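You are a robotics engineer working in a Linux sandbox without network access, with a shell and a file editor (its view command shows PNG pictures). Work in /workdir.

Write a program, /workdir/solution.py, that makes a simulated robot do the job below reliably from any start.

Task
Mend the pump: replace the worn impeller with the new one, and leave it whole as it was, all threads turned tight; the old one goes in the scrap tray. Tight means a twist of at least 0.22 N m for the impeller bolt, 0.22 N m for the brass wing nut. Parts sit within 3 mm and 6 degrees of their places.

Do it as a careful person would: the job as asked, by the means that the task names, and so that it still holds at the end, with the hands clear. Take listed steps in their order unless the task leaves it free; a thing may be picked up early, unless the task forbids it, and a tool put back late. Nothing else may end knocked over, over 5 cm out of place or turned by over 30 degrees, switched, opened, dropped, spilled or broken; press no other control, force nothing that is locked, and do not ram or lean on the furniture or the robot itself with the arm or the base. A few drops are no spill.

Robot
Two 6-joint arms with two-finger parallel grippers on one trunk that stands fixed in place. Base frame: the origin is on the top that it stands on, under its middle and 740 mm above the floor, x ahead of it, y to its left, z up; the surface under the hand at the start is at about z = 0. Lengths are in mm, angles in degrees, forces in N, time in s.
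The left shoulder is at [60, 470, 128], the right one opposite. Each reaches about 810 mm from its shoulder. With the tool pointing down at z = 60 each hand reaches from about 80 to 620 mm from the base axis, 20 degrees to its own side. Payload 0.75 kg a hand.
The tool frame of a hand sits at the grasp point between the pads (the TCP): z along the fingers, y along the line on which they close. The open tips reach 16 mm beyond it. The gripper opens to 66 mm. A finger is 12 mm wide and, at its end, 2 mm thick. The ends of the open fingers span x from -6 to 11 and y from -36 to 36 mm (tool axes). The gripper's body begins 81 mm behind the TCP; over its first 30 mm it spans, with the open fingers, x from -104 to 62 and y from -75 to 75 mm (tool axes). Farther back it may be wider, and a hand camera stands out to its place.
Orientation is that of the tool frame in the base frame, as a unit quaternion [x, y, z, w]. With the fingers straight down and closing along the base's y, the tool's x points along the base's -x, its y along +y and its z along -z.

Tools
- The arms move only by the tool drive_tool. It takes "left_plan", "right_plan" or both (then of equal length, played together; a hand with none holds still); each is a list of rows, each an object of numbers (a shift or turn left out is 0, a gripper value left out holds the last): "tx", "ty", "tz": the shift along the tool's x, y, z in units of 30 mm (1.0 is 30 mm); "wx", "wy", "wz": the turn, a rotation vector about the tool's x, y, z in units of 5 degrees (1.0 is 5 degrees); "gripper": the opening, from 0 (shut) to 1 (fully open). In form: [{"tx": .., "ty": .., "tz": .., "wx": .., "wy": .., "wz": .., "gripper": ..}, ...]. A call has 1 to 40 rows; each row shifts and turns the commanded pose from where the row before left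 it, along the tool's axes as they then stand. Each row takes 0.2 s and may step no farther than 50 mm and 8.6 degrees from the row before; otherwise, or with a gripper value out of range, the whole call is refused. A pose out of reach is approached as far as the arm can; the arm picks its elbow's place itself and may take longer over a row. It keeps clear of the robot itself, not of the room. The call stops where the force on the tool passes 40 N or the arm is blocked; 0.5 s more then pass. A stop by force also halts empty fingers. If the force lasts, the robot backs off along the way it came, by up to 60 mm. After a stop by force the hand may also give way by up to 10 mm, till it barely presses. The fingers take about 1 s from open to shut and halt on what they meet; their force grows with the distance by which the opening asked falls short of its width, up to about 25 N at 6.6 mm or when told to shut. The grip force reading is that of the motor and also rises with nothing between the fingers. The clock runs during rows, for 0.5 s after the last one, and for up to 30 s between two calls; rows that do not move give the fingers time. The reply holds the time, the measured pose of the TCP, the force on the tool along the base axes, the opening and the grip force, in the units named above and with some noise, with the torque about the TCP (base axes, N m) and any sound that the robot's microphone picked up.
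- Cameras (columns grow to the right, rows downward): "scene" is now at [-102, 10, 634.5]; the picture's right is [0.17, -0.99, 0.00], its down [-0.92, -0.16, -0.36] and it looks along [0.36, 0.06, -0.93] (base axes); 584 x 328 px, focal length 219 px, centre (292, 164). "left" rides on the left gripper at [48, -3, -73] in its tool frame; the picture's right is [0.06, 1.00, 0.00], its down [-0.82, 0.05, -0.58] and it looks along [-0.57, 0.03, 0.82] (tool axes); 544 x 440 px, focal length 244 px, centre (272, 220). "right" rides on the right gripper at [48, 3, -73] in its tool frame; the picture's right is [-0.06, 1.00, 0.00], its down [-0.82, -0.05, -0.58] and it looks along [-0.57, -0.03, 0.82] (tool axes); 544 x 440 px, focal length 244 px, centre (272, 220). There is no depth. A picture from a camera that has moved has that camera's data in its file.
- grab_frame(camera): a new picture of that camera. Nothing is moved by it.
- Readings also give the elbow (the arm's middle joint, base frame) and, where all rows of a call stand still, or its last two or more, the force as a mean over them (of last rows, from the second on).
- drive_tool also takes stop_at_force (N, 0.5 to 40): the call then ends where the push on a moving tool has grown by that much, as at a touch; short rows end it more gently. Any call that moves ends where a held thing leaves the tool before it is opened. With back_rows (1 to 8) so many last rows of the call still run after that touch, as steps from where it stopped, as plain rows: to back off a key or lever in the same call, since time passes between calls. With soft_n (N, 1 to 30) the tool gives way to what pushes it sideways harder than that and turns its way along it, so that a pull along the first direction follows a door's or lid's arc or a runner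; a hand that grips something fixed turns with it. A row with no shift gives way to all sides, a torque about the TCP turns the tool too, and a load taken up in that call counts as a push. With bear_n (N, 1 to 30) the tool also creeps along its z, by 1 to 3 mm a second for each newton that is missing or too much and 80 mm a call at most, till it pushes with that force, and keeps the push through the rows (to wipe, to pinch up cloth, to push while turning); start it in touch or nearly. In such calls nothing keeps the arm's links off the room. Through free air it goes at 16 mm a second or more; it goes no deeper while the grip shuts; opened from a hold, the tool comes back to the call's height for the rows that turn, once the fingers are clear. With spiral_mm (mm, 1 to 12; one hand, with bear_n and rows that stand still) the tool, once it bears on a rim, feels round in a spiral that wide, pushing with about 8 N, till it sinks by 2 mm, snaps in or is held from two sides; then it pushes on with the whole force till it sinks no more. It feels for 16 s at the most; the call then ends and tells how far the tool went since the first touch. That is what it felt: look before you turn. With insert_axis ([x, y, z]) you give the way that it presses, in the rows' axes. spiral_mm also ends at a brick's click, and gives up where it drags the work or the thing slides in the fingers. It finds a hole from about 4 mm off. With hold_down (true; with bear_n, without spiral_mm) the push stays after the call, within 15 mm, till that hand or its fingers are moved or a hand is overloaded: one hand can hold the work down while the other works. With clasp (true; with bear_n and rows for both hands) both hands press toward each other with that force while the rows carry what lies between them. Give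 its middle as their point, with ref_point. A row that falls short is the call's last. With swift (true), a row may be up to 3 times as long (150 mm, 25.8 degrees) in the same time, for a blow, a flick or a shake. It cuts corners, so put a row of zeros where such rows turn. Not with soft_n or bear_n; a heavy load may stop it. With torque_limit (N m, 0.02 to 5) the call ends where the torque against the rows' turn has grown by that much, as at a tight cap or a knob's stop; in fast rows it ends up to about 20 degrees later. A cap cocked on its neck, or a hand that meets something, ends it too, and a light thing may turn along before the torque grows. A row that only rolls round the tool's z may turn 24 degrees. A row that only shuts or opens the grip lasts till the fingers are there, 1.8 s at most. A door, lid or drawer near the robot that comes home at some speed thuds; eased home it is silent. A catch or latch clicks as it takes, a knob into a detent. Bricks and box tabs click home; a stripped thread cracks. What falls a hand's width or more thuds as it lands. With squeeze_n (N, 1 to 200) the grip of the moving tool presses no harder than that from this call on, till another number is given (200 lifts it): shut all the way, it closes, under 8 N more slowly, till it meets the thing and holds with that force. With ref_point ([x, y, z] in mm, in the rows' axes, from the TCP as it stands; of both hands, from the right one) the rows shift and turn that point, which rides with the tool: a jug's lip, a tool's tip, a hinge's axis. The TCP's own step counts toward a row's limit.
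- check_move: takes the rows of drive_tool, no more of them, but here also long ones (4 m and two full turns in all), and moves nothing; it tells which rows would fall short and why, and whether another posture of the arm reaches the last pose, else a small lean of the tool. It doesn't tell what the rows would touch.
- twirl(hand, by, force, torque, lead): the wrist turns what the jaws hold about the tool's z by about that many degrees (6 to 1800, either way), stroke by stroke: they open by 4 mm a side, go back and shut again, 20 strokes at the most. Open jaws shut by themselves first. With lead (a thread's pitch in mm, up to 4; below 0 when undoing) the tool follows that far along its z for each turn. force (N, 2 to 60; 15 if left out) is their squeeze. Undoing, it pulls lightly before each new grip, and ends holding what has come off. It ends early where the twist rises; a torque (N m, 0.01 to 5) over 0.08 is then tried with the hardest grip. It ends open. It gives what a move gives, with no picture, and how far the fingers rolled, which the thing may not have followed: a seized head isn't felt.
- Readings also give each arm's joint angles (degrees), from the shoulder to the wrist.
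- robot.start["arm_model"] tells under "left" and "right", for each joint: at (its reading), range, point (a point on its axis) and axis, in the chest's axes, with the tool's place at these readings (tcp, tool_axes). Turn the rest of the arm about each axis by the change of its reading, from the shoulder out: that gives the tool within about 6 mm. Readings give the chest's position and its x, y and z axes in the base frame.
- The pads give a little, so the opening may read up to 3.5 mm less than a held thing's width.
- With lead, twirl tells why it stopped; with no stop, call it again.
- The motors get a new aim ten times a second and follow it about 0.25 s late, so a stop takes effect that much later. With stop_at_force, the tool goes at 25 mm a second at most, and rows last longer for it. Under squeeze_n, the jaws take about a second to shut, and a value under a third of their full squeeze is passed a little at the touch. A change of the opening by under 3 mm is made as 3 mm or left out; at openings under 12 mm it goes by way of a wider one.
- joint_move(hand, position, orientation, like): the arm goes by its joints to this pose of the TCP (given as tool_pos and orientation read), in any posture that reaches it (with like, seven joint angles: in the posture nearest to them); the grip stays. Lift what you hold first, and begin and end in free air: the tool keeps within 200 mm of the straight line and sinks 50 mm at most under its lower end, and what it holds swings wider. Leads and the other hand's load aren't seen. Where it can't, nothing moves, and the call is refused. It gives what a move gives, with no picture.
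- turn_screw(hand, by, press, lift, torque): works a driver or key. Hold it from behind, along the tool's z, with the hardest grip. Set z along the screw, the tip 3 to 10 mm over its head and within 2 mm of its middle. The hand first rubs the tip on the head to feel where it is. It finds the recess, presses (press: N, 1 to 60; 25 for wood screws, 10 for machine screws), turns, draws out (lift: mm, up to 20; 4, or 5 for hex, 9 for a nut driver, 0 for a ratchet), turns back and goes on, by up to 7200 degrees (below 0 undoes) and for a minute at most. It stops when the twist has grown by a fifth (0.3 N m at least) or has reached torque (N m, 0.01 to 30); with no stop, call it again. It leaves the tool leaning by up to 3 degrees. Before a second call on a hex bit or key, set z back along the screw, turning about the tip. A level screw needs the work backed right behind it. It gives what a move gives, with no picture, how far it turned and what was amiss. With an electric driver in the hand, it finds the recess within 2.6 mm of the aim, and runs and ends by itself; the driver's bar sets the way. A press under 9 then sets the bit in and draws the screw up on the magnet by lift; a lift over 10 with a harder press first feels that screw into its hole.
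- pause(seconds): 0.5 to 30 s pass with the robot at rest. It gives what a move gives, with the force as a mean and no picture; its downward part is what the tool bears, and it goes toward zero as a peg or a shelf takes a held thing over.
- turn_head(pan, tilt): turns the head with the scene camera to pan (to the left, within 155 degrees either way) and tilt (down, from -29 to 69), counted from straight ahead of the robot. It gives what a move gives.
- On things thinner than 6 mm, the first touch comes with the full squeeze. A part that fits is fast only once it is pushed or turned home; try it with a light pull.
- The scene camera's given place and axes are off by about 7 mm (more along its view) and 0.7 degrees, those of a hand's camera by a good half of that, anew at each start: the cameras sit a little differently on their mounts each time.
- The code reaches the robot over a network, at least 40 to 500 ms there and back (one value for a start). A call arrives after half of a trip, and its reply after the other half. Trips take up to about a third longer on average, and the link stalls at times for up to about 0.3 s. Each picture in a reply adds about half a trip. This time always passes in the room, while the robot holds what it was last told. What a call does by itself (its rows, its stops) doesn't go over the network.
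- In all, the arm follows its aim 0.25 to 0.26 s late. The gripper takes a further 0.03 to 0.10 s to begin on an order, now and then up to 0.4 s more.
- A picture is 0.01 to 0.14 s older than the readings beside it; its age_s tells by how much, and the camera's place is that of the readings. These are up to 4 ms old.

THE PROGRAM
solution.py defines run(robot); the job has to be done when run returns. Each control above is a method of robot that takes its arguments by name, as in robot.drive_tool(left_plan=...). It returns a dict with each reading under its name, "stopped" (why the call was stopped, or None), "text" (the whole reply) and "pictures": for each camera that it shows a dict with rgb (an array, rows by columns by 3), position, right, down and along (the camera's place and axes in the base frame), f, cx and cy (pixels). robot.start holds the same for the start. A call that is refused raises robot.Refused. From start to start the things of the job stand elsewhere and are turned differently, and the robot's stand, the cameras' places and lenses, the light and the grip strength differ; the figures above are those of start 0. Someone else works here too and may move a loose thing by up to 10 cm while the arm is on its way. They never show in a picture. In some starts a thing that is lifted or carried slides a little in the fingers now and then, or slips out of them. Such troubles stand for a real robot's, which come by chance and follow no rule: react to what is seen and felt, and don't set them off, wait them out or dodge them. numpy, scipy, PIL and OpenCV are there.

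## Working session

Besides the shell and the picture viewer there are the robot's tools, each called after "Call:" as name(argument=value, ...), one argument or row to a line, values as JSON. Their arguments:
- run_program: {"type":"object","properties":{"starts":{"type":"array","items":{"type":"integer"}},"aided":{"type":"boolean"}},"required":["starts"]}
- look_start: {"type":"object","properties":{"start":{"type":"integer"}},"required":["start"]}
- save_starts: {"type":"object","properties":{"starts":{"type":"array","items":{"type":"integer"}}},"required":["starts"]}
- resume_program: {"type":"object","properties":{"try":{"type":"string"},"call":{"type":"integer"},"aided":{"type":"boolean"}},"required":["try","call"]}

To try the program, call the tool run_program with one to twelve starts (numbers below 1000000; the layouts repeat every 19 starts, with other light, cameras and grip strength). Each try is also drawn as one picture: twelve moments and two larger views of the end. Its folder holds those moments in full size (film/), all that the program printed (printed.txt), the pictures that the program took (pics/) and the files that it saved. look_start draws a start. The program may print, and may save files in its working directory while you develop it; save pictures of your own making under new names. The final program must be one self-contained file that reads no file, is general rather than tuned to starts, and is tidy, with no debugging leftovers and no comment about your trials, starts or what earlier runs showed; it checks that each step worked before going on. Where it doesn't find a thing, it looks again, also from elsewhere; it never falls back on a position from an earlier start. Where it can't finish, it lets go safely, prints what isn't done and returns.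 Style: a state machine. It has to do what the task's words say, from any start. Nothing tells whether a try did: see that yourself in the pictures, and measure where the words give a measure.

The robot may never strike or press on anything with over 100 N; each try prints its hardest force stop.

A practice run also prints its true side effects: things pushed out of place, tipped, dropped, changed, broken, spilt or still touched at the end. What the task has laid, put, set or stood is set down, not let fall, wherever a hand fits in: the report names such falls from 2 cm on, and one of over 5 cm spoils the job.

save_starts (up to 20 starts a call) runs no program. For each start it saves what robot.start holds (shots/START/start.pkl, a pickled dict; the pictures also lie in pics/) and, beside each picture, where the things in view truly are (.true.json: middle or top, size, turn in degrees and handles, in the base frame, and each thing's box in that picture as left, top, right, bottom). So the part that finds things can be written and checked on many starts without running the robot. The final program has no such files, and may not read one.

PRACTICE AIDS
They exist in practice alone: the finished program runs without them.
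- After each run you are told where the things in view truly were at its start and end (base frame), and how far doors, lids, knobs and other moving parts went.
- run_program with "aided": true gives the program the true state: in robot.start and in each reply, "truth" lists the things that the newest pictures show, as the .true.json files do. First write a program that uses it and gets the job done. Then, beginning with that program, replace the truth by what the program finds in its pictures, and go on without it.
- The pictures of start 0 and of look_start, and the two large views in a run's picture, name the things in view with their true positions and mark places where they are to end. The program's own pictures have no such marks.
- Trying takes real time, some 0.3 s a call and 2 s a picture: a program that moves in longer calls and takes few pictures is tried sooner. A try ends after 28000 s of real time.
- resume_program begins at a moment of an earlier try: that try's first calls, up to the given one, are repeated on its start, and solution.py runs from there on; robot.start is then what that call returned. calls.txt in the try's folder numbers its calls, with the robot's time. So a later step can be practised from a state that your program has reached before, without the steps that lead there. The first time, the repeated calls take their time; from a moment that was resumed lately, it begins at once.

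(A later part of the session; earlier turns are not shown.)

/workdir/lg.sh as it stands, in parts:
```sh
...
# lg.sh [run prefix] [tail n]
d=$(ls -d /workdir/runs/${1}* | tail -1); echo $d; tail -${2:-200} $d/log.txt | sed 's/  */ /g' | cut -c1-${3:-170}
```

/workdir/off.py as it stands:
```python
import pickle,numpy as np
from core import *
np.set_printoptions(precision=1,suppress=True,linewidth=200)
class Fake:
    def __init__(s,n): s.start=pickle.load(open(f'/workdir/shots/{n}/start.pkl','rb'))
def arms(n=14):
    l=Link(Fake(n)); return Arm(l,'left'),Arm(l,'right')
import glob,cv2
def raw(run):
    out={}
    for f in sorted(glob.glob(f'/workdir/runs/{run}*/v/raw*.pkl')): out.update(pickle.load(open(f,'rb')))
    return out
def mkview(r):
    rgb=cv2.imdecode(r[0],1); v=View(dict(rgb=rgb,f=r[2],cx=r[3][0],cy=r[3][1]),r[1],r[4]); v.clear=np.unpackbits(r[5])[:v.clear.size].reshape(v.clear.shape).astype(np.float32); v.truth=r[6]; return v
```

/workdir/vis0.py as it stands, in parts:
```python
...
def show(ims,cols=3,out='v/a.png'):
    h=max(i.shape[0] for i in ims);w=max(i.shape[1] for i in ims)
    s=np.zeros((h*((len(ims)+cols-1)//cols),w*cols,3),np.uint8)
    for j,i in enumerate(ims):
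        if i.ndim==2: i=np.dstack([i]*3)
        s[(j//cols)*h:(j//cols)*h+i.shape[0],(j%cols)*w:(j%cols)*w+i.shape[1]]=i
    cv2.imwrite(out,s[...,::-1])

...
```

```bash
cd /workdir; for s in 0 8 13 15 16 1 2 3 4 9 11 12; do echo "--- $s"; grep -E "TROUBLE|STOP|SOUND|^end" runs/052_start$s/log.txt | cut -c1-140; done; ls runs/052_start0 | head -50
```

```text
--- 0
TROUBLE the key's hole is not to be seen
   STOP stopped in row 23 (left hand): the torque grew by the amount asked; the commanded pose is now the measured one
   STOP stopped in row 3 (left hand): the torque grew by the amount asked; the commanded pose is now the measured one
TROUBLE the fingers have missed the left wing nut
TROUBLE the left wing nut is not where it was expected
TROUBLE the left wing nut is not where it was expected
end call 1126 t 1537.5
--- 8
TROUBLE the worn impeller is not in the tray
TROUBLE the hand does not get down to the worn impeller
TROUBLE the hand does not get down to the worn impeller
end call 723 t 906.5
--- 13
TROUBLE the key cannot be swung far enough
end call 462 t 787.2
--- 15
end call 536 t 836.1
--- 16
TROUBLE the key has slipped
TROUBLE the key has slipped
TROUBLE the key's tip is not to be seen
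end call 503 t 685.5
--- 1
   STOP stopped in row 3 (left hand): the torque grew by the amount asked; the commanded pose is now the measured one
TROUBLE a place is out of the right arm's reach
TROUBLE a place is out of the right arm's reach
TROUBLE the key's hole is not to be seen
TROUBLE the key's hole is not to be seen
end call 1027 t 1447.2
--- 2
   STOP stopped in row 7 (left hand): the held thing left the tool; the commanded pose is now the measured one
TROUBLE stopped in row 7 (left hand): the held thing left the tool; the commanded pose is now the measured one
TROUBLE the strainer is not to be seen
TROUBLE the strainer is not to be seen
end call 343 t 571.4
--- 3
   STOP stopped in row 23 (left hand): the torque grew by the amount asked; the commanded pose is now the measured one
   STOP stopped in row 7 (left hand): the torque grew by the amount asked; the commanded pose is now the measured one
   STOP stopped in row 5 (right hand): the torque grew by the amount asked; the commanded pose is now the measured one
end call 1327 t 1636.0
--- 4
TROUBLE the hex key is not where it was expected
TROUBLE the hex key is not where it was expected
TROUBLE the hex key is not where it was expected
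end call 461 t 650.2
--- 9
   STOP stopped in row 2 (right hand): the force on the tool passed its limit at 40 N (the readings are from after the stop); the commanded 
TROUBLE stopped in row 2 (right hand): the force on the tool passed its limit at 40 N (the readings are from after the stop); the commanded 
TROUBLE the key's hole is not to be seen
TROUBLE the worn impeller is not where it was expected
TROUBLE the key's tip is not to be seen
   STOP stopped in row 3 (left hand): the torque grew by the amount asked; the commanded pose is now the measured one
TROUBLE the right wing nut is not to be seen
TROUBLE the right wing nut is not to be seen
TROUBLE the right wing nut is not to be seen
end call 1353 t 1700.1
--- 11
TROUBLE the key's hole is not to be seen
TROUBLE the key's hole is not to be seen
TROUBLE the hex key stops 27 mm above its place
end call 606 t 880.4
--- 12
TROUBLE the key's hole is not to be seen
TROUBLE the worn impeller stops 16 mm above its place
TROUBLE the worn impeller is not where it was expected
TROUBLE the worn impeller is not where it was expected
end call 716 t 958.8
calls.txt
cp0000_look_over_bench.pkl
cp0006_calibrate_cameras.pkl
cp0012_survey_pump.pkl
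cp0024_undo_nut.pkl
cp0129_park_nut.pkl
cp0154_undo_nut.pkl
cp0250_park_nut.pkl
cp0275_lift_strainer.pkl
cp0309_park_strainer.pkl
cp0335_take_key.pkl
cp0372_loosen_bolt.pkl
cp0426_return_key.pkl
cp0430_return_key.pkl
cp0508_undo_bolt.pkl
cp0632_lift_worn_impeller.pkl
cp0665_scrap_worn_impeller.pkl
cp0694_seat_new_impeller.pkl
cp0770_check_new_impeller.pkl
cp0773_start_bolt.pkl
cp0797_screw_bolt.pkl
cp0858_take_key.pkl
cp0896_tighten_bolt.pkl
cp0942_return_key.pkl
cp0995_seat_strainer.pkl
cp1055_start_nut.pkl
cp1101_tighten_nut.pkl
cp1110_tighten_nut.pkl
cp1118_tighten_nut.pkl
cp1126_tighten_nut.pkl
film
film.png
log.txt
pics
printed.txt
solution.py
v
```

```bash
cd /workdir; for s in 15 16; do echo "--- $s"; awk '/== take_key/{p=1} p' runs/052_start$s/log.txt | sed 's/  */ /g' | cut -c1-170 | head -62; done
```

```text
--- 15
== take_key call 339 t 535.7
 best 2.62 -3
 see hex key [ 255.31 -234.77 5.86] 0 0.1 d [-9.6 4.48 1.86] 1.31
 best -2.37 0
 see hex key [ 254.47 -235.1 6.05] -1 0.2 d [-0.83 -0.33 0.19] 1.31
 see hex key [ 254.62 -235. 6.88] -1 0.2 d [0.14 0.1 0.83] 1.29
 glide 12 6.2 6.3 [[-0.1, -0.2, 0.0, -0.2, 0.4], [0.3, 0.3, 0.3, 0.2, 0.0], [5.5, 5.0, 4.4, 2.4, 0.6]]
 glide 20 8.9 9.2 [[1.1, 0.4, 0.6, 0.1, 0.8], [0.8, 0.3, 0.6, 0.3, 0.5], [-12.2, -9.1, -6.3, -3.1, -0.3]]
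== loosen_bolt call 377 t 575.8
 best 20.86 0
 see hex key [ 252.97 -231.12 94.57] 0 2.0 d [4.31 1.67 0.12] 2.22
 glide 8 5.85 5.7 [[-0.4, -0.8, 0.3, 0.1, -0.1], [-0.5, -0.1, -0.0, 0.4, 0.2], [9.7, 5.0, 5.1, 1.8, 0.2]]
 see impeller bolt [187.52 -0.82 131.25] 0 0.0 d [-2.35 -3.33 0.25] 1.25
 see impeller bolt [190.45 5.71 131.27] 0 0.0 d [0.59 3.2 0.27] 1.27
 see impeller bolt [193.08 5.08 130.96] 0 0.0 d [ 3.21 2.56 -0.04] 1.29
 sight [0.71 2.44 7.46] d [ 0.48 3.33 -2.31 0.04 -0.01 -0. ] 1.3 [-109, -44]
 glide 9 5.5 10.2 [[1.1, 1.2, 1.4, 1.5, 1.4], [-0.1, -0.2, -0.3, -0.4, -0.4], [1.0, 1.0, 1.0, 0.9, 0.9]]
 swing 59 [0.56 0.8 1.1 ] 0.15 
 swing 63 [0.74 0.75 1.06] 0.13 
 swing 67 [0.95 0.36 1.06] 0.01 
 swing 71 [0.4 1.56 1.06] 0.05 
 swing 75 [0.25 3.13 0.91] 0.05 
 swing 79 [0.09 5.23 0.8 ] 0.06 
 swing 83 [-0.87 4.95 0.88] 0.01 
 swing 87 [-1.06 3.77 0.95] 0.04 
 swing 91 [-0.8 2.06 0.74] 0.02 
 swing 95 [-0.63 1.63 0.77] 0.08 
 swing 99 [0.61 2.61 0.83] 0.09 
 swing 103 [0.8 2.67 0.83] 0.09 
 swing 107 [0.82 2.7 0.88] 0.09 
 swing 111 [0.7 2.44 0.99] 0.08 
 swing 115 [0.83 2.97 1.1 ] 0.15 
 swing 119 [0.78 3.23 1.07] 0.16 
 swing 123 [0.06 3.31 0.87] 0.17 
 swing 127 [-1.24 4.19 0.7 ] 0.19 
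 swing 131 [-1.57 4.25 0.87] 0.17 
 glide 8 8.7 9.5 [[-3.7, -2.4, 0.0, -0.2, -0.7], [-3.2, -1.8, -0.3, 0.6, 0.9], [-12.5, -7.8, -5.7, -3.1, -0.3]]
== loosen_bolt call 430 t 659.4
 best 21.03 0
 see hex key [ 258.92 -242.65 95.2 ] -1 3.8 d [ 4.01 -4.43 0.26] 2.19
 glide 9 6.15 6.7 [[0.3, -0.5, 0.1, -0.5, 0.3], [-0.1, 0.1, 0.1, 0.1, -0.1], [12.3, 7.2, 4.8, 1.2, 0.4]]
 see impeller bolt [187.23 -0.65 131.22] 0 0.0 d [-2.64 -3.17 0.22] 1.22
 see impeller bolt [190.39 4.98 131.09] 0 0.0 d [0.52 2.46 0.09] 1.24
 see impeller bolt [193.29 5.14 130.94] 0 0.0 d [ 3.42 2.63 -0.06] 1.24
 sight [0.68 3.05 4.57] d [-0.16 3.19 -1.65 -0.11 0.08 0. ] 1.43 [-109, -44]
 glide 6 6.3 11.4 [[3.0, 3.4, 2.2, 2.4, 2.6], [0.0, -0.3, 0.1, 0.1, 0.0], [4.4, 3.3, 0.3, 0.3, 0.2]]
 swing 59 [1.52 2.81 0.37] 0.07 
 swing 63 [1.47 2.62 0.49] 0.09 
 swing 67 [0.95 0.98 0.29] -0.04 
 swing 71 [1.27 1.19 0.26] 0.05 
 swing 75 [1.09 1.19 0.33] -0.0 
 swing 79 [0.65 1.85 0.5 ] 0.06 
 swing 83 [0.37 3.02 0.29] 0.04 
 swing 87 [0.35 5.11 0.4 ] 0.1 
 swing 91 [0.23 6.33 0.29] 0.05 
 swing 95 [-0.39 5.41 0.38] 0.06 
 swing 99 [-0.07 3.07 -0.02] 0.1 
 swing 103 [0.58 3.33 0.1 ] 0.05 
 swing 107 [0.85 3.22 0.15] 0.1 
 swing 111 [0.95 3.09 0.24] 0.15 
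 swing 115 [1.17 3.3 0.38] -0.01 
 swing 119 [1.09 3.05 0.45] 0.12 
--- 16
== take_key call 329 t 460.0
 best 2.57 -2
 see hex key [ 260.72 -236.86 5.68] -1 0.2 d [-0.72 -7.8 1.68] 1.31
 see hex key [ 259.63 -236.41 6.79] 0 0.2 d [-1.1 0.45 1.12] 1.31
 glide 14 5.6 5.6 [[-0.8, -0.9, -0.5, 0.1, -0.0], [0.5, 0.7, 0.7, 0.1, -0.1], [4.4, 3.5, 2.7, 1.0, 0.1]]
 glide 20 8.25 8.2 [[1.2, 1.1, 1.1, 1.0, -0.1], [-1.7, -2.4, -1.2, 0.3, 0.0], [-12.3, -8.5, -5.3, -2.5, 0.8]]
== loosen_bolt call 367 t 492.3
 best 19.82 -1
 see hex key [ 262.77 -237.05 96.04] -1 1.7 d [2.59 1.1 0.09] 2.22
 glide 9 5.25 5.7 [[-0.7, -0.8, -0.2, -0.0, -0.1], [0.6, 0.8, 0.8, 0.8, 0.8], [7.9, 3.4, 2.6, 1.1, -0.3]]
 see impeller bolt [196.48 -0.05 131.54] 0 0.0 d [ 3.05 -0.46 0.54] 1.24
 see impeller bolt [195.35 -2.01 131.3 ] 0 0.0 d [ 1.93 -2.42 0.3 ] 1.23
 see impeller bolt [192.83 0.2 131.14] 0 0.0 d [-0.59 -0.21 0.14] 1.28
 sight [0.27 0.81 4.48] d [ 0.64 1.25 -5.11 -0.31 -0.13 -0. ] 1.15 [-99, -44]
 glide 10 5.4 9.5 [[0.6, -0.5, 0.1, 0.3, 0.5], [0.1, 0.1, 0.1, -0.1, -0.0], [-0.4, -2.5, -2.9, -2.9, -2.9]]
 swing 58 [ 0.34 0.32 -2.55] 0.05 
 swing 62 [ 0.86 1.45 -2.74] 0.05 
 swing 66 [ 0.59 0.48 -2.69] 0.02 
 swing 70 [ 1.02 0.33 -2.79] 0.04 
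 swing 74 [ 0.48 -1.17 -3.96] 0.02 
 swing 78 [ 0.27 2.33 -4.27] -0.03 
 swing 82 [-0.84 0.97 -3.67] 0.08 
 swing 86 [-0.59 0.92 -4.25] 0.03 
 swing 90 [-0.21 0.57 -6.46] 0.1 
TROUBLE the key has slipped
== loosen_bolt call 404 t 546.2
 glide 16 7.2 7.6 [[0.2, -0.1, -0.7, 0.3, 0.5], [-0.7, -0.3, -0.1, 0.1, 0.1], [-12.9, -10.0, -7.8, -2.8, 0.4]]
 best 20.31 -1
 see hex key [ 257.65 -239.52 92.91] 0 1.2 d [-1.95 0.24 0.04] 2.1
 glide 10 5.05 4.2 [[0.5, -0.6, 0.1, 1.0, 0.2], [1.1, 1.2, 1.0, -0.2, -0.7], [7.8, 3.2, 1.6, 1.1, -1.9]]
 see impeller bolt [196.42 0.13 131.63] 0 0.0 d [ 3. -0.29 0.63] 1.18
 see impeller bolt [195.29 -1.64 131.59] 0 0.0 d [ 1.87 -2.05 0.59] 1.18
 see impeller bolt [192.71 0.74 131.41] 0 0.0 d [-0.71 0.32 0.41] 1.21
 sight [1.75 3.4 2.55] d [ 0.83 4.61 -3.3 0.63 -0.79 0. ] 1.37 [-99, -44]
 glide 5 4.9 10.0 [[3.7, 3.6, 3.6, 3.9, 4.0], [-0.7, -0.8, -0.6, -0.8, -0.7], [2.6, 2.5, 1.7, 1.3, 1.3]]
 swing 58 [1.91 3.49 1.46] 0.05 
 swing 62 [1.41 2.34 1.5 ] 0.01 
 swing 66 [1.32 2.32 1.29] 0.02 
 swing 70 [1.11 1.71 1.4 ] 0.03 
 swing 74 [-0.06 2.45 1.27] -0.01 
 swing 78 [0.22 2.15 1.33] 0.05 
 swing 82 [0.99 4.59 1.26] 0.09 
 swing 86 [0.78 3.36 1.22] -0.02 
 swing 90 [0.83 2.45 1.33] 0.13 
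 swing 94 [1.27 2.43 1.33] 0.12 
 swing 98 [1.58 1.97 1.16] 0.19 
 swing 102 [1.77 2.13 1.19] 0.14 
 swing 106 [0.64 3.26 1.17] 0.15 
 swing 110 [0.82 3.5 1.17] 0.21 
 swing 114 [0.3 3.49 1.03] 0.2 
 swing 118 [0.11 3.48 1.02] 0.23 
 swing 122 [-0.27 3.31 0.96] 0.23 
 swing 126 [-0.67 3.78 0.64] 0.24 
 swing 130 [ 1.34 -6.16 -42.94] 0.11 
TROUBLE the key has slipped
== loosen_bolt call 464 t 630.8
 glide 20 7.15 8.7 [[0.0, 0.4, -0.9, 0.0, 0.2], [0.3, 0.4, 0.4, 0.4, -0.0], [-10.7, -7.4, -6.2, -1.5, 0.8]]
 best 20.25 -1
 see hex key [ 250.4 -245.18 89.18] -1 8.1 d [-11.43 -7.35 1.07] 1.33
 glide 9 4.8 4.4 [[-0.4, -0.5, -0.2, 1.0, -0.3], [0.2, 0.3, 0.3, 0.8, 0.9], [10.8, 8.5, 5.9, 4.6, 0.5]]
 see impeller bolt [196.74 0.64 131.67] 0 0.0 d [3.32 0.22 0.67] 1.2
 see impeller bolt [194.86 -1.79 131.29] 0 0.0 d [ 1.44 -2.2 0.29] 1.24
```

```bash
cd /workdir; cat > sw.py <<'E'
import sys,re,glob
for f in sorted(glob.glob(f'runs/{sys.argv[1]}*/log.txt')):
    L=[re.sub(' +',' ',l.strip()) for l in open(f)]
    for i,l in enumerate(L):
        if l.startswith('sight'):
            print(f.split('/')[1],l[:90]); print('   ',L[i+1][:130]); j=i+2; o=[]
            while j<len(L) and L[j].startswith('swing'):
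                t=L[j].replace('[',' ').replace(']',' ').split(); o.append(f'{t[1]}:{float(t[4]):.1f}/{float(t[5])*100:.0f}'); j+=1
            print('   ',' '.join(o), L[j][:30] if j<len(L) and 'glide' not in L[j] else '')
E
python3 sw.py 052
```

```text
052_start0 sight [-0.54 0.85 6.61] d [ 0.39 1.38 -3.05 -0.71 0.1 0. ] 1.13 [-113, -43]
    glide 17 9.4 12.7 [[-0.1, -0.1, -0.1, -0.2, 0.2], [0.0, -0.2, -0.1, -0.1, -0.1], [-0.7, -0.7, -0.7, -0.8, -0.8]]
    66:-1.4/11 70:-1.7/5 74:-1.9/5 78:-2.0/2 82:-2.1/1 86:-4.2/6 90:-4.5/4 94:-4.2/7 98:-4.3/31 102:-4.3/23 106:-4.3/25 110:-4.3/19 114:-4.4/12 118:-4.4/15 122:-4.2/17 126:-4.1/18 130:-4.3/17 
052_start0 sight [-1.53 1.76 4.22] d [-0.96 2.3 -4.99 0.91 -0.07 0. ] 1.16 [-113, -43]
    glide 21 10.6 15.3 [[0.4, 0.4, 0.3, 0.2, 0.2], [0.3, 0.3, 0.3, 0.3, 0.2], [-4.9, -5.0, -5.0, -5.1, -5.1]]
    118:-5.3/27 114:-5.3/37 110:-5.3/40 106:-5.3/51 102:-5.3/60 98:-5.3/58 94:-5.3/71 
052_start1 sight [-1.36 1.66 9.83] d [ 0.02 1.83 -1.67 0.05 -0.14 -0. ] 1.81 [-114, -44]
    glide 20 7.9 11.2 [[0.2, 0.1, 0.2, 0.2, 0.3], [-0.2, -0.2, 0.2, 0.2, 0.2], [-0.6, -0.6, -0.6, -0.7, -0.7]]
    67:-0.8/8 71:-0.8/4 75:-0.9/-8 79:-0.9/-0 83:-2.1/1 87:-3.2/8 91:-3.4/5 95:-3.3/4 99:-3.2/35 103:-3.2/30 107:-3.2/27 111:-3.2/18 115:-3.2/18 119:-3.1/17 123:-3.4/14 127:-3.4/19 131:-3.2/18 
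052_start1 sight [-2.44 2.23 10.51] d [-1.73 1.65 -3.05 -0.26 -0.42 -0. ] 1.88 [-114, -44]
    glide 24 9.3 12.7 [[0.2, 0.4, 0.2, 0.2, 0.4], [0.5, 0.6, 0.5, 0.5, 0.6], [-3.2, -3.2, -3.5, -3.5, -3.6]]
    129:-3.3/18 125:-3.4/16 121:-3.7/23 117:-3.7/32 113:-3.7/37 109:-3.8/43 105:-3.8/49 101:-3.8/53 97:-4.1/66 
052_start11 sight [-1.52 -1.02 8.71] d [-0.22 0.54 -1.53 -1.59 0.72 0. ] 1.29 [-82, -37]
    glide 18 7.0 11.5 [[0.2, 0.2, 0.3, 0.8, 0.8], [-0.0, -0.1, -0.1, -0.3, -0.3], [-0.1, -0.1, -0.1, -0.1, -0.2]]
    59:-0.1/9 63:0.2/8 67:0.3/4 71:0.3/2 75:0.1/2 79:-0.0/1 83:-0.3/9 87:-0.3/3 91:-0.0/17 95:-0.1/15 99:-0.1/16 103:-0.1/20 107:-0.3/22 111:-0.4/25 115:-0.5/28 119:-1.2/30 123:-1.6/32 127:-1.8/34 131:-1.9/34 
052_start11 sight [-3.74 -1.45 10.27] d [-2.39 -0.1 1.26 -0.43 0.7 0. ] 1.21 [-82, -37]
    glide 20 6.6 10.7 [[0.1, 0.2, 0.9, 1.1, 1.0], [-0.2, -0.2, -0.5, -0.5, -0.3], [-0.6, -0.7, -1.3, -1.2, -0.9]]
    59:-0.9/10 63:-0.9/1 67:-0.9/7 71:-0.8/7 75:-1.2/3 79:-1.2/7 83:-1.4/6 87:-3.5/4 91:-3.4/17 95:-3.4/15 99:-3.5/35 103:-3.6/32 107:-3.4/33 111:-3.4/24 115:-3.7/12 119:-3.7/18 123:-3.9/24 127:-4.0/20 131:-4.0/30 
052_start12 sight [0.2 1.71 8.67] d [ 0.58 2.5 -1.98 0.52 0.96 0. ] 1.32 [-108, -38]
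    glide 17 5.05 9.1 [[0.3, 0.3, 0.4, 0.3, 0.3], [0.8, 1.0, 0.9, 0.8, 0.8], [0.3, 0.1, 0.2, 0.2, 0.2]]
    60:-0.3/14 64:-0.2/12 68:-0.2/12 72:-0.2/7 76:-0.5/5 80:-0.7/2 84:-2.2/2 88:-2.9/8 92:-2.9/9 96:-3.0/7 100:-3.1/30 104:-3.2/23 108:-3.1/25 112:-3.1/15 116:-3.2/15 120:-3.1/16 124:-3.0/15 128:-3.0/14 132:-3.3/16 
052_start13 sight [ 1. 3.17 12.03] d [ 0.59 3.82 -1.12 -0.76 -0.61 -0. ] 1.22 [-106, -36]
    glide 21 10.2 11.6 [[0.8, 0.3, 0.4, 0.4, -0.5], [0.6, 0.5, 0.4, 0.5, 0.1], [0.9, 0.6, 0.6, 0.5, 0.7]]
    61:0.1/8 65:0.3/10 69:0.1/6 73:0.4/5 77:0.3/3 81:0.2/-16 85:-2.0/15 89:-2.2/11 93:-1.9/20 97:-1.8/24 101:-1.8/34 105:-1.5/35 109:-1.3/32 113:-1.4/30 117:-1.3/26 
052_start13 sight [-0.35 2.17 11.13] d [-0.61 3.46 -0.46 -0.33 0.2 0. ] 1.22 [-106, -36]
    glide 23 10.15 1.4 [[-0.7, -0.7, -0.7, -0.7, -0.6], [0.3, 0.1, 0.1, 0.2, 0.1], [-0.1, -0.1, -0.1, -0.1, -0.1]]
    61:0.3/6 65:0.2/2 69:0.2/5 73:0.3/8 77:0.4/13 81:-1.8/9 85:-1.6/15 89:-1.7/17 93:-1.8/18 97:-1.7/22 101:-1.2/21 105:-1.2/25 
052_start15 sight [0.71 2.44 7.46] d [ 0.48 3.33 -2.31 0.04 -0.01 -0. ] 1.3 [-109, -44]
    glide 9 5.5 10.2 [[1.1, 1.2, 1.4, 1.5, 1.4], [-0.1, -0.2, -0.3, -0.4, -0.4], [1.0, 1.0, 1.0, 0.9, 0.9]]
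    59:1.1/15 63:1.1/13 67:1.1/1 71:1.1/5 75:0.9/5 79:0.8/6 83:0.9/1 87:0.9/4 91:0.7/2 95:0.8/8 99:0.8/9 103:0.8/9 107:0.9/9 111:1.0/8 115:1.1/15 119:1.1/16 123:0.9/17 127:0.7/19 131:0.9/17 
052_start15 sight [0.68 3.05 4.57] d [-0.16 3.19 -1.65 -0.11 0.08 0. ] 1.43 [-109, -44]
    glide 6 6.3 11.4 [[3.0, 3.4, 2.2, 2.4, 2.6], [0.0, -0.3, 0.1, 0.1, 0.0], [4.4, 3.3, 0.3, 0.3, 0.2]]
    59:0.4/7 63:0.5/9 67:0.3/-4 71:0.3/5 75:0.3/-0 79:0.5/6 83:0.3/4 87:0.4/10 91:0.3/5 95:0.4/6 99:-0.0/10 103:0.1/5 107:0.1/10 111:0.2/15 115:0.4/-1 119:0.5/12 123:0.1/19 127:-0.1/16 131:-2.6/13 
052_start15 sight [-0.88 0.2 9.67] d [-1.55 1.15 2.23 0.42 1.38 0. ] 1.33 [-109, -44]
    glide 13 6.2 11.3 [[-0.8, -0.4, -0.0, 0.5, 1.6], [-0.7, -0.7, -0.8, -0.9, -1.0], [0.8, 0.9, 0.9, 0.8, 0.8]]
    59:0.5/7 63:0.7/4 67:0.8/-2 71:0.9/-2 75:1.0/-2 79:0.9/3 83:0.5/-0 87:0.6/3 91:0.4/-0 95:0.6/4 99:0.7/3 103:-0.7/7 107:-0.0/9 111:0.1/12 115:-0.1/16 119:0.2/12 123:0.1/9 127:0.2/9 131:0.2/11 
052_start16 sight [0.27 0.81 4.48] d [ 0.64 1.25 -5.11 -0.31 -0.13 -0. ] 1.15 [-99, -44]
    glide 10 5.4 9.5 [[0.6, -0.5, 0.1, 0.3, 0.5], [0.1, 0.1, 0.1, -0.1, -0.0], [-0.4, -2.5, -2.9, -2.9, -2.9]]
    58:-2.5/5 62:-2.7/5 66:-2.7/2 70:-2.8/4 74:-4.0/2 78:-4.3/-3 82:-3.7/8 86:-4.2/3 90:-6.5/10 TROUBLE the key has slipped
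052_start16 sight [1.75 3.4 2.55] d [ 0.83 4.61 -3.3 0.63 -0.79 0. ] 1.37 [-99, -44]
    glide 5 4.9 10.0 [[3.7, 3.6, 3.6, 3.9, 4.0], [-0.7, -0.8, -0.6, -0.8, -0.7], [2.6, 2.5, 1.7, 1.3, 1.3]]
    58:1.5/5 62:1.5/1 66:1.3/2 70:1.4/3 74:1.3/-1 78:1.3/5 82:1.3/9 86:1.2/-2 90:1.3/13 94:1.3/12 98:1.2/19 102:1.2/14 106:1.2/15 110:1.2/21 114:1.0/20 118:1.0/23 122:1.0/23 126:0.6/24 130:-42.9/11 TROUBLE the key has slipped
052_start16 sight [-2.14 -5.01 13.79] d [-1.25 -4.18 4.22 -0.43 1.44 0. ] 0.94 [-99, -44]
    TROUBLE the key's tip is not to be seen
     == loosen_bolt call 503 t 685.
052_start3 sight [-4.45 4.25 6.85] d [-3.72 5.03 -3.23 -0.6 1.67 0. ] 1.18 [-108, -38]
    glide 20 6.35 10.8 [[0.5, 0.5, 0.5, 0.3, 0.2], [0.5, 0.5, 0.4, 0.4, 0.4], [-0.1, -0.1, -0.1, 0.0, -0.0]]
    60:-0.2/10 64:-0.1/5 68:-0.2/7 72:-0.1/4 76:-0.1/4 80:-0.3/-4 84:-0.3/-1 88:-2.7/6 92:-2.8/10 96:-2.9/16 100:-2.8/12 104:-2.6/36 108:-2.5/33 112:-2.6/32 116:-2.7/31 120:-2.8/24 124:-2.6/27 128:-2.5/25 132:-2.8/26 
052_start3 sight [-2.32 1.82 10.86] d [-1.42 1.59 -2.59 -1.43 -0.77 -0. ] 1.06 [-108, -38]
    glide 24 7.9 12.3 [[-0.4, -0.4, -0.1, 0.0, 0.6], [-0.0, -0.2, -0.3, -0.2, 0.2], [-2.8, -2.9, -3.0, -3.1, -3.2]]
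    127:-3.3/20 123:-3.2/30 119:-3.4/39 115:-3.5/33 111:-3.5/55 107:-3.7/62 103:-3.8/67 
052_start4 sight [2.91 0.54 4.25] d [ 3.8 0.68 -5.27 -0.68 -1.26 0. ] 1.45 [-108, -38]
    glide 16 7.25 12.7 [[-0.4, -0.3, -0.4, -0.4, -0.3], [0.8, 0.6, 0.7, 0.6, 0.7], [0.0, -0.5, -0.5, -0.5, -0.5]]
    60:-0.5/13 64:-0.5/9 68:-0.6/8 72:-0.5/5 76:-0.6/-0 80:-0.7/5 84:-2.7/1 88:-3.4/8 92:-3.0/12 96:-3.2/19 100:-3.2/29 104:-3.2/24 108:-3.3/22 112:-3.3/21 116:-3.2/17 120:-3.2/18 124:-3.1/21 128:-3.1/19 
052_start8 sight [0.71 0.5 8.63] d [ 0.4 1.9 -1.03 -0.42 -0.65 -0. ] 1.22 [-113, -43]
    glide 20 9.25 12.3 [[0.3, 0.2, 0.4, 0.4, 0.4], [0.1, 0.2, 0.2, 0.2, 0.3], [-0.7, -0.7, -0.7, -0.7, -0.8]]
    66:-0.6/9 70:-0.8/7 74:-0.9/5 78:-1.0/5 82:-1.1/-12 86:-3.2/10 90:-3.2/11 94:-3.2/8 98:-3.4/28 102:-3.3/27 106:-3.4/25 110:-3.3/22 114:-3.3/18 118:-3.2/21 122:-3.1/20 126:-3.0/17 130:-3.0/21 
052_start9 sight [0.85 1.89 9.72] d [-0.31 2.65 -1.08 -0.65 -0.36 -0. ] 1.2 [-107, -37]
    glide 15 5.9 10.7 [[0.2, 0.3, 0.2, 0.3, 0.1], [-0.7, -0.4, -0.4, -0.3, -0.4], [1.4, 1.4, 1.4, 1.4, 1.2]]
    60:1.3/13 64:1.1/7 68:1.1/8 72:1.3/8 76:0.9/3 80:0.9/5 84:0.8/2 88:0.7/1 92:0.5/9 96:0.5/8 100:0.4/-5 104:0.4/10 108:0.6/9 112:0.0/-5 116:0.1/11 120:0.0/9 124:0.1/17 128:-0.2/14 132:-0.3/12 STOP stopped in row 2 (right h
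052_start9 sight [2.84 2.13 4.95] d [ 1.34 2.97 -3.31 -0.49 -1.12 -0. ] 1.17 [-107, -37]
    glide 7 5.1 9.2 [[2.2, 2.1, 2.0, 2.1, 2.2], [-2.4, -1.8, -1.6, -1.7, -1.9], [2.5, 1.2, 1.3, 1.3, 1.1]]
    60:1.2/16 64:1.2/15 68:1.1/5 72:1.1/8 76:0.7/3 80:0.7/4 84:0.6/-0 88:0.3/7 92:0.2/3 96:0.1/8 100:0.3/10 104:0.2/8 108:0.2/12 112:0.2/8 116:-0.0/11 120:-0.1/12 124:-0.3/12 128:-0.4/11 132:-0.3/13 
052_start9 sight [-0.93 3.46 5.84] d [-0.61 3.41 -1.95 0.07 0.57 -0. ] 1.19 [-107, -37]
    glide 17 10.1 12.9 [[1.9, 1.2, 1.2, 0.6, 0.1], [0.2, -0.2, -0.2, -0.7, -0.8], [-0.3, -0.3, -0.3, -0.5, -0.6]]
    60:-0.6/3 64:-0.5/4 68:-0.8/-0 72:-0.9/7 76:-0.9/4 80:-1.1/4 84:-3.2/3 88:-3.6/9 92:-3.5/6 96:-3.6/12 100:-3.6/32 104:-3.7/29 108:-3.8/23 112:-3.8/21 116:-3.6/15 120:-3.6/17 124:-3.8/11 128:-3.7/17 
052_start9 sight [-0.53 1.83 9.02] d [-0.3 2.58 -5.07 -0.65 -0.38 -0. ] 0.93 [-107, -37]
    TROUBLE the key's tip is not to be seen
     == tighten_bolt call 1014 t 12
052_start9 sight [-1.78 2.89 8.16] d [-2.16 3.34 -5.38 0.04 0.63 0. ] 1.02 [-107, -37]
    glide 22 8.6 11.6 [[0.2, 0.2, 0.2, -0.0, 0.0], [0.0, 0.2, 0.1, 0.4, 0.3], [-1.6, -1.6, -1.6, -1.6, -1.7]]
    127:-1.8/27 123:-2.0/5 119:-1.9/44 115:-1.9/51 111:-2.0/58 107:-2.1/67 
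```

```bash
cd /workdir; export OMP_NUM_THREADS=1; cat > t60.py <<'E'
from off import *
R=raw('052_start16')
for n in sorted(R):
    if 365<n<400: print(n,[ (t['name'],t.get('centre'),t.get('yaw'),t.get('tilt')) for t in R[n][6] if 'key' in t['name'] or 'bolt' in t['name']])
n=[n for n in R if 375<n<400][0]; print([t for t in R[n][6] if 'key' in t['name'] or 'bolt' in t['name']])
E
python3 t60.py; cat vis0.py | head -40
```

```text
369 [('yellow hex key', [260.0, -237.0, 151.0], -1.0, 2)]
381 [('impeller bolt', [190.0, 0.0, 120.0], -90.0, 0), ('yellow hex key', [191.0, 2.0, 196.0], 54.0, 0)]
383 [('impeller bolt', [190.0, 0.0, 120.0], -90.0, 0), ('yellow hex key', [191.0, 2.0, 196.0], 54.0, 0)]
385 [('impeller bolt', [190.0, 0.0, 120.0], -90.0, 0), ('yellow hex key', [191.0, 2.0, 196.0], 54.0, 0)]
[{'name': 'impeller bolt', 'centre': [190.0, 0.0, 120.0], 'size': [20.0, 20.0, 22.0], 'yaw': -90.0, 'tilt': 0, 'foot_top_z': [109.0, 131.0]}, {'name': 'yellow hex key', 'centre': [191.0, 2.0, 196.0], 'size': [78.0, 15.0, 116.0], 'yaw': 54.0, 'tilt': 0, 'foot_top_z': [138.0, 254.0]}]
import numpy as np, cv2, pickle
from scipy.spatial.transform import Rotation as Rot
np.set_printoptions(precision=2, suppress=True, linewidth=200)
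def camof(pic):
    R=np.array([pic['right'],pic['down'],pic['along']],float).T
    u,s,vt=np.linalg.svd(R); return np.array(pic['position'],float),u@vt
def proj(P,C,R,pic):
    q=(np.asarray(P,float)-C)@R
    return np.stack([pic['cx']+pic['f']*q[...,0]/q[...,2],pic['cy']+pic['f']*q[...,1]/q[...,2]],-1)
def rect(pic,C,R,c,z,half=100,res=0.4):
    g=np.arange(-half,half,res)
    X,Y=np.meshgrid(-g,-g,indexing='ij')
    P=np.stack([c[0]+X,c[1]+Y,np.full_like(X,z)],-1)
    uv=proj(P,C,R,pic).astype(np.float32)
    return cv2.remap(pic['rgb'],uv[...,0],uv[...,1],cv2.INTER_CUBIC)
def show(ims,cols=3,out='v/a.png'):
    h=max(i.shape[0] for i in ims);w=max(i.shape[1] for i in ims)
    s=np.zeros((h*((len(ims)+cols-1)//cols),w*cols,3),np.uint8)
    for j,i in enumerate(ims):
        if i.ndim==2: i=np.dstack([i]*3)
        s[(j//cols)*h:(j//cols)*h+i.shape[0],(j%cols)*w:(j%cols)*w+i.shape[1]]=i
    cv2.imwrite(out,s[...,::-1])

def circle(r,z,n,c=(0,0),sign=0,a0=0,a1=360):
    a=np.radians(a0+(np.arange(n)+.5)*(a1-a0)/n)
    P=np.stack([c[0]+r*np.cos(a),c[1]+r*np.sin(a),np.full(n,float(z))],1)
    N=np.stack([np.cos(a),np.sin(a),np.zeros(n)],1)
    T=np.stack([-np.sin(a),np.cos(a),np.zeros(n)],1)
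    return np.hstack([P,T,N,np.full((n,1),sign)])
def holes(rr=(26.4,37.6,49)):
    H=[]
    for r,n in zip(rr,(12,18,22)):
        for i in range(n):
            if n==22 and i%11==0: continue
            a=2*np.pi*i/n+np.pi/2; H.append((r*np.cos(a),r*np.sin(a)))
    return np.array(H)
def strainer(rr=(26.4,37.6,49),rh=2.75,R=82):
    return np.vstack([circle(rh,0,8,c,1) for c in holes(rr)]+[circle(R,0,120,sign=1)])
def prep(pic,s=0.7):
    return cv2.GaussianBlur(np.log(pic['rgb'].astype(np.float32)+12),(0,0),s)
```

```bash
cd /workdir; export OMP_NUM_THREADS=1; cat > t61.py <<'E'
from off import *
from vis0 import show
import sys
ims=[]
for run,k in [a.split(':') for a in sys.argv[1:]]:
    R=raw(run); ns=[n for n in sorted(R) if any('key' in t['name'] and t.get('foot_top_z',[0])[0]>120 and t['foot_top_z'][0]<150 and abs(t['centre'][1])<120 for t in R[n][6] or [])]
    for n in ns[3*int(k):3*int(k)+3]:
        im=cv2.imread(glob.glob(f'runs/{run}/v/{n:04d}.jpg')[0])[...,::-1]; rgb=cv2.imdecode(R[n][0],1)
        m=(im[...,1]>200)&(im[...,0]<90)&(im[...,2]>200); y,x=np.nonzero(m); c=[int(np.median(y))//2+8,int(np.median(x))//2]
        a=cv2.resize(rgb[c[0]-36:c[0]+36,c[1]-24:c[1]+24],None,fx=5,fy=5,interpolation=cv2.INTER_CUBIC)
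        b=cv2.resize(im[2*c[0]-72:2*c[0]+72,2*c[1]-48:2*c[1]+48],(240,360),interpolation=cv2.INTER_CUBIC)
        ims+= [a[::-1,::-1],b[::-1,::-1]]
show(ims,6)
E
python3 t61.py 052_start16:0 052_start11:0 052_start9:0
```

```text
(no output)
```

View /workdir/v/a.png

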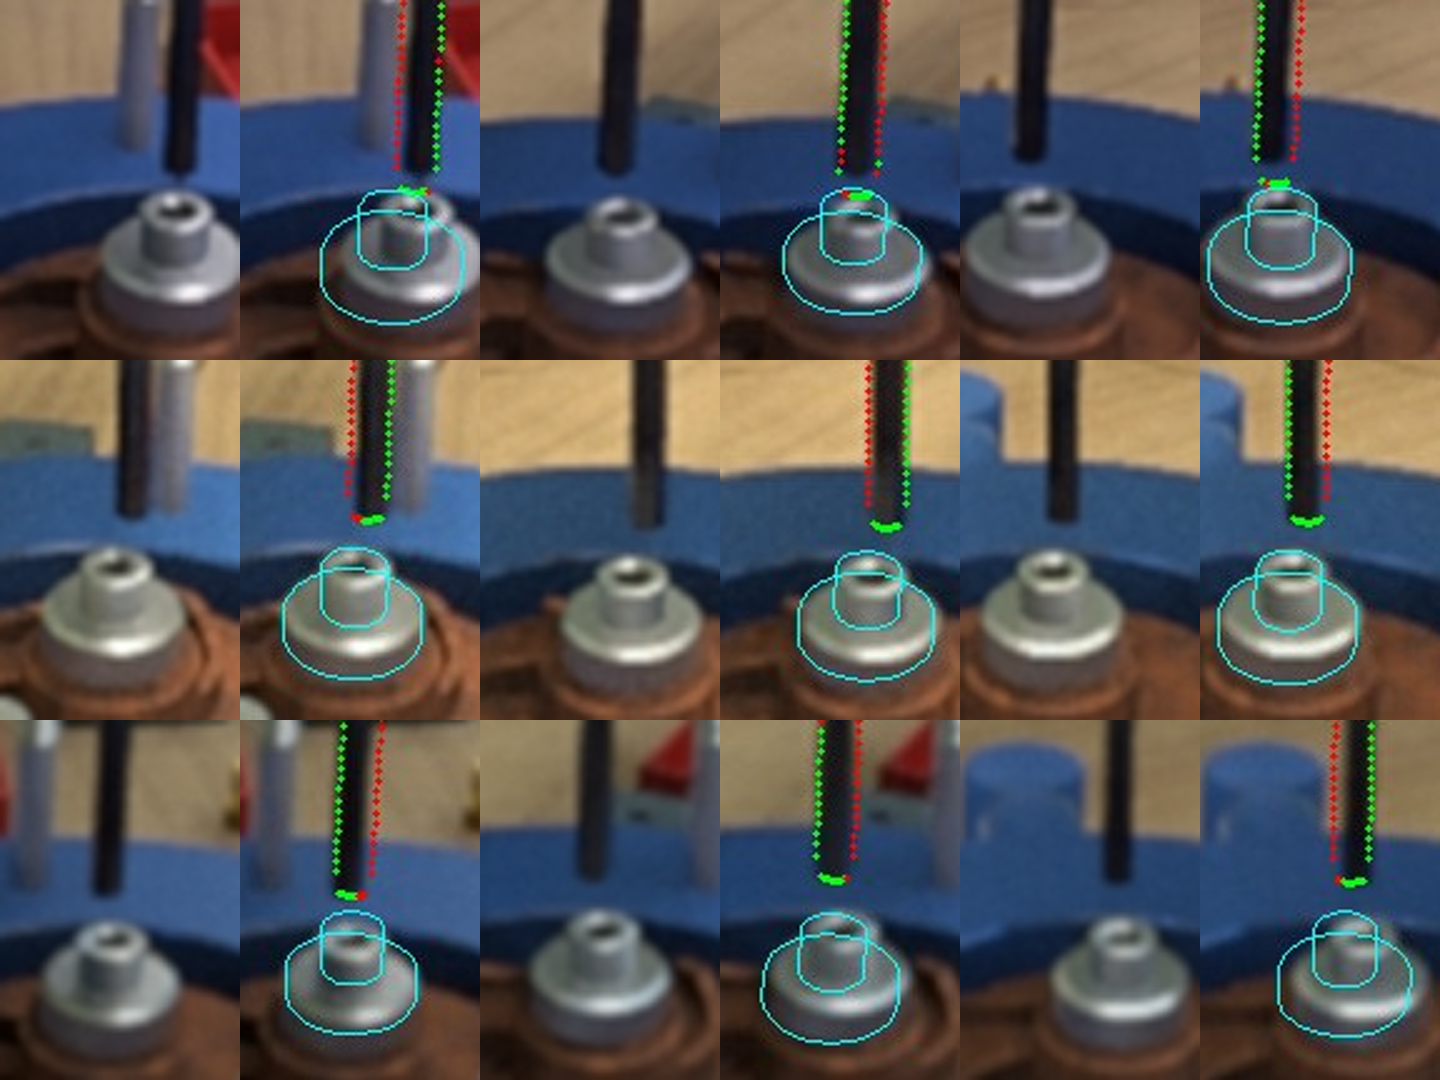

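```bash
cd /workdir; sed -n '460,467p' runs/052_start16/calls.txt | cut -c1-400; echo; grep -n -B8 -A6 "40 N" runs/052_start9/log.txt | head -30 | sed 's/  */ /g' | cut -c1-200; grep -n "40 N" runs/052_start9/calls.txt | head
```

```text
460 625.8 s drive_tool
461 627.2 s drive_tool
462 628.4 s drive_tool
463 629.6 s drive_tool
464 630.8 s drive_tool
465 632.4 s drive_tool
466 633.4 s drive_tool
467 634.1 s drive_tool

122- swing 104 [-0.4 2.63 0.38] 0.1 
123- swing 108 [-0.16 2.51 0.58] 0.09 
124- swing 112 [0.48 3.69 0.03] -0.05 
125- swing 116 [-0.47 2.89 0.11] 0.11 
126- swing 120 [-0.54 2.77 0.03] 0.09 
127- swing 124 [-1.27 2.36 0.05] 0.17 
128- swing 128 [-0.16 3.27 -0.2 ] 0.14 
129- swing 132 [ 0.35 3.34 -0.33] 0.12 
130: STOP stopped in row 2 (right hand): the force on the tool passed its limit at 40 N (the readings are from after the stop); the commanded pose is now the measured one
131:TROUBLE stopped in row 2 (right hand): the force on the tool passed its limit at 40 N (the readings are from after the stop); the commanded pose is now the measured one
132-== loosen_bolt call 410 t 547.3
133- glide 14 9.7 12.1 [[-0.3, -0.1, -0.0, 0.9, 0.1], [0.2, -0.0, -0.0, -0.3, -0.2], [-11.7, -8.3, -5.5, -2.6, 0.6]]
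134- best 20.4 -1
135- see hex key [ 251.88 -186.79 88.91] -1 1.9 d [-3.59 -0.33 0.01] 1.88
136- glide 9 5.9 5.8 [[0.2, 0.3, 0.2, 0.8, -0.1], [0.4, 0.8, 1.0, 0.6, -0.2], [11.6, 7.2, 4.5, 1.7, -1.7]]
137- see impeller bolt [191. 47.28 131.53] 0 0.0 d [-1.46 -4.42 0.53] 1.21
```

```bash
cd /workdir; export OMP_NUM_THREADS=1; for s in 0 1 3 4 8 9 11 12; do echo "-- $s"; awk '/== return_key/{p=1} /== (undo_bolt|seat_strainer)/{p=0} p' runs/052_start$s/log.txt | grep -vE "best" | sed 's/  */ /g' | sed -E 's/\[\[.*\], \[(.*)\]\]/z \1/' | cut -c1-110 | head -24; done
```

```text
-- 0
== return_key call 426 t 629.6
 see hex key [ 199.25 -141.85 89.42] 0 1.6 d [ 0.48 -1.61 0.03] 2.04
 hole [ 1.35 -0.69 33.69 -0. 0. 0. ] 0.38
TROUBLE the key's hole is not to be seen
== return_key call 430 t 639.7
 glide 19 7.2 7.9 z -8.9, -7.6, -3.7, -1.1, 1.7
 see hex key [ 202.79 -141.4 90.93] 0 0.8 d [-0. 0.01 0. ] 1.88
 hole [ 1.53 1.19 33.69 0. -0. -0. ] 0.83
 glide 33 4.8 6.5 z -7.0, -7.5, -9.2, -10.0, -10.4
 glide 17 6.75 18.1 z 3.6, 2.7, 2.3, 2.0, 1.9
 see hex key [ 196.63 -138.72 6.58] 0 0.2 d [-3.55 0.83 0.27] 1.3
== return_key call 942 t 1320.5
 see hex key [ 195.88 -136.93 97.02] 0 1.0 d [ 0.16 -0.04 -0. ] 1.91
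 hole [ 5.68 0.04 33.65 -0. -0. 0. ] 0.67
 glide 32 5.5 6.3 z -8.2, -8.4, -9.4, -10.3, -11.5
 glide 13 6.3 14.2 z 4.4, 3.5, 3.1, 3.0, 2.8
 see hex key [ 205.7 -134.4 5.11] 2 0.9 d [ 9.75 4.21 -1.25] 1.27
-- 1
== return_key call 416 t 625.2
 see hex key [ 195.04 -141.14 93.99] 0 2.3 d [ 0.62 -3.92 0.12] 1.94
 hole [-0.57 2.05 34.96 -0. -0. 0. ] 0.62
 glide 29 4.3 11.3 z -4.1, -4.7, -5.6, -5.7, -5.7
 glide 10 5.9 6.8 z -6.9, -5.2, -2.8, -0.8, 0.7
 glide 29 3.9 4.0 z -6.5, -6.9, -9.1, -9.7, -10.4
 glide 17 5.5 9.1 z 1.7, 1.2, 0.5, 0.5, 0.5
 see hex key [ 195.86 -142.89 6.39] 1 0.3 d [-2.13 -4.56 1.35] 1.31
== return_key call 999 t 1409.2
 see hex key [ 195.91 -142.93 94.53] 1 1.6 d [-0.9 -0.18 0.06] 2.13
 hole [-3.24 7.45 34.67 -0. 0. 0. ] 0.33
TROUBLE the key's hole is not to be seen
== return_key call 1003 t 1418.8
 glide 19 6.7 8.9 z -10.6, -8.1, -3.3, -2.6, -0.4
 see hex key [ 197.13 -147.07 91.13] 1 1.7 d [-0.07 -1.05 0.08] 2.04
 hole [-2.27 6.8 34.68 0. -0. -0. ] 0.5
TROUBLE the key's hole is not to be seen
== return_key call 1027 t 1447.2
end call 1027 t 1447.2
-- 3
== return_key call 445 t 566.2
 see hex key [ 257.12 -194.21 93.98] -2 3.2 d [ 6.72 -1.74 0.08] 1.45
 hole [ 0.07 -3.4 36.02 -0. -0. -0. ] 0.88
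 glide 32 4.7 5.8 z -7.9, -9.2, -9.4, -10.2, -11.3
 glide 14 8.0 16.9 z 4.2, 3.8, 3.0, 2.9, 2.9
 see hex key [ 249.3 -189.84 6.43] -3 2.7 d [-3.49 -1.2 2.44] 1.3
== return_key call 920 t 1128.7
 see hex key [ 248.23 -191.98 94.23] -4 2.8 d [1.39 0.39 0.03] 2.16
 hole [ 2.59 -2.3 34.54 -0. -0. -0. ] 1.0
 glide 25 4.7 11.3 z -3.0, -3.8, -4.6, -4.5, -4.5
 glide 9 5.3 5.3 z -10.7, -7.1, -5.0, -2.3, 0.0
 glide 27 4.5 4.7 z -6.4, -7.2, -8.1, -8.7, -10.5
 glide 16 5.5 14.1 z 2.6, 2.2, 1.4, 1.6, 1.5
 see hex key [ 255.1 -193.9 5.75] -1 2.7 d [ 5.56 -3.96 0.28] 1.3
-- 4
== return_key call 417 t 596.2
 see hex key [ 251.33 -192.73 92.02] -1 2.2 d [ 0.31 -2.88 0.06] 0.96
TROUBLE the hex key is not where it was expected
== return_key call 419 t 604.0
 glide 18 6.5 7.2 z -9.9, -7.4, -4.7, -3.0, 1.8
 see hex key [ 252.36 -189.51 90.7 ] 0 2.5 d [ 0.36 -3.11 0.06] 0.86
TROUBLE the hex key is not where it was expected
== return_key call 440 t 627.1
 glide 18 6.1 6.0 z -10.4, -7.1, -3.9, -1.4, 2.0
 see hex key [ 251.8 -191.75 91.97] 0 2.2 d [ 0.26 -2.47 0.06] 0.9
TROUBLE the hex key is not where it was expected
== return_key call 461 t 650.2
end call 461 t 650.2
-- 8
== return_key call 421 t 565.4
 see hex key [ 207.95 -142.06 93.65] 0 2.1 d [ 2.3 -2.68 0.07] 1.39
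 hole [ 0.45 1.85 35.18 -0. -0. -0. ] 0.62
 glide 31 5.4 6.9 z -6.8, -7.6, -8.8, -9.5, -10.5
 glide 17 6.2 16.2 z 1.6, 0.7, 0.1, 0.1, 0.2
 see hex key [ 204.34 -137.09 4.74] 1 0.1 d [-1.98 1.11 -0.08] 1.31
-- 9
== return_key call 534 t 714.9
 see hex key [ 256.38 -190.43 94.9 ] -1 3.4 d [ 6.73 -0.88 0.15] 1.67
 hole [ 0.58 -1.25 35.75 0. -0. -0. ] 0.38
TROUBLE the key's hole is not to be seen
== return_key call 538 t 724.1
 glide 19 6.6 7.4 z -9.9, -8.5, -4.1, -2.5, 0.3
 see hex key [ 253.29 -182.61 88.15] 0 2.5 d [-1.27 5.95 0.07] 1.05
 hole [ 1.03 1.78 35.75 -0. 0. 0. ] 0.83
 glide 27 5.0 4.9 z -6.4, -6.9, -9.0, -9.6, -11.3
 glide 12 5.4 13.1 z 7.4, 6.0, 4.3, 4.0, 4.0
 see hex key [ 253.48 -184.67 6.16] -2 0.2 d [-0.28 1.32 1.91] 1.31
== return_key call 1076 t 1359.2
 see hex key [ 251.71 -184.81 94.82] -2 0.7 d [ 1.36 0.06 -0.03] 1.48
 hole [ 2.07 0.43 35.64 0. -0. -0. ] 0.62
 glide 26 5.0 5.4 z -6.2, -7.0, -7.9, -9.9, -10.6
 glide 13 5.0 11.9 z 5.5, 5.0, 4.1, 4.1, 4.1
 see hex key [ 251.6 -187.48 6.71] -3 0.3 d [-1.01 -3.07 2.35] 1.31
-- 11
== return_key call 526 t 785.1
 see hex key [ 262.65 -189.37 93.11] 0 2.7 d [ 5.88 -0.34 0.09] 1.45
 hole [ 0.01 -1.3 34.67 -0. -0. -0. ] 0.38
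TROUBLE the key's hole is not to be seen
== return_key call 530 t 795.0
 glide 18 7.1 9.3 z -10.5, -8.4, -7.1, -3.4, -0.2
 see hex key [ 258.91 -190.65 97.12] 0 0.5 d [-0.04 -0.01 -0.02] 1.7
 hole [ 0.55 1.49 34.67 -0. 0. 0. ] 0.5
TROUBLE the key's hole is not to be seen
== return_key call 553 t 822.9
 glide 20 7.7 8.3 z -8.5, -6.2, -3.8, -0.9, 2.0
 see hex key [ 260.48 -191.21 93.55] 0 0.5 d [-0.02 0.03 -0.03] 1.82
 hole [ 0.44 1.98 34.67 0. 0. 0. ] 0.75
 glide 26 5.8 12.0 z -7.1, -8.0, -8.3, -8.4, -8.4
 glide 3 None 19.5 z 27.6, 27.3, 27.4
TROUBLE the hex key stops 27 mm above its place
== return_key call 606 t 880.4
end call 606 t 880.4
-- 12
== return_key call 409 t 581.5
 see hex key [ 252.66 -192.36 91.95] -1 3.7 d [ 3.77 -4.41 0.19] 1.39
 hole [-0.41 1.83 34.55 -0. -0. 0. ] 0.5
TROUBLE the key's hole is not to be seen
== return_key call 413 t 591.1
 glide 16 7.35 7.4 z -11.3, -7.8, -5.2, -1.8, 1.0
 see hex key [ 253.38 -188.42 92.53] 0 1.1 d [-0.04 -0.01 -0.01] 1.36
 hole [-0.22 2.59 34.56 -0. -0. 0. ] 0.67
 glide 24 5.0 10.9 z -3.9, -4.7, -5.3, -5.3, -5.3
 glide 9 5.5 5.1 z -12.5, -9.6, -6.1, -2.4, -0.7
 glide 28 4.0 5.1 z -6.8, -7.6, -8.4, -9.2, -10.5
 glide 16 5.1 9.6 z 2.4, 1.5, 0.9, 0.8, 0.9
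 see hex key [ 251.13 -179.66 5.01] -1 0.6 d [-0.41 6.43 -0.43] 1.31
```

```bash
cd /workdir; export OMP_NUM_THREADS=1; cat > t62.py <<'E'
from off import *
from vis0 import show
import sys
ims=[]
for a in sys.argv[1:]:
    run,n=a.split(':'); fs=sorted(glob.glob(f'runs/{run}/v/*.jpg')); f=[f for f in fs if int(f[-8:-4])>=int(n)][0]
    im=cv2.imread(f)[...,::-1]; ims.append(cv2.resize(im[::-1,::-1][:560,244:844],(450,420),interpolation=cv2.INTER_AREA))
show(ims,3)
E
python3 t62.py 052_start0:427 052_start0:429 052_start4:418 052_start11:529 052_start1:1002 052_start12:412
```

```text
(no output)
```

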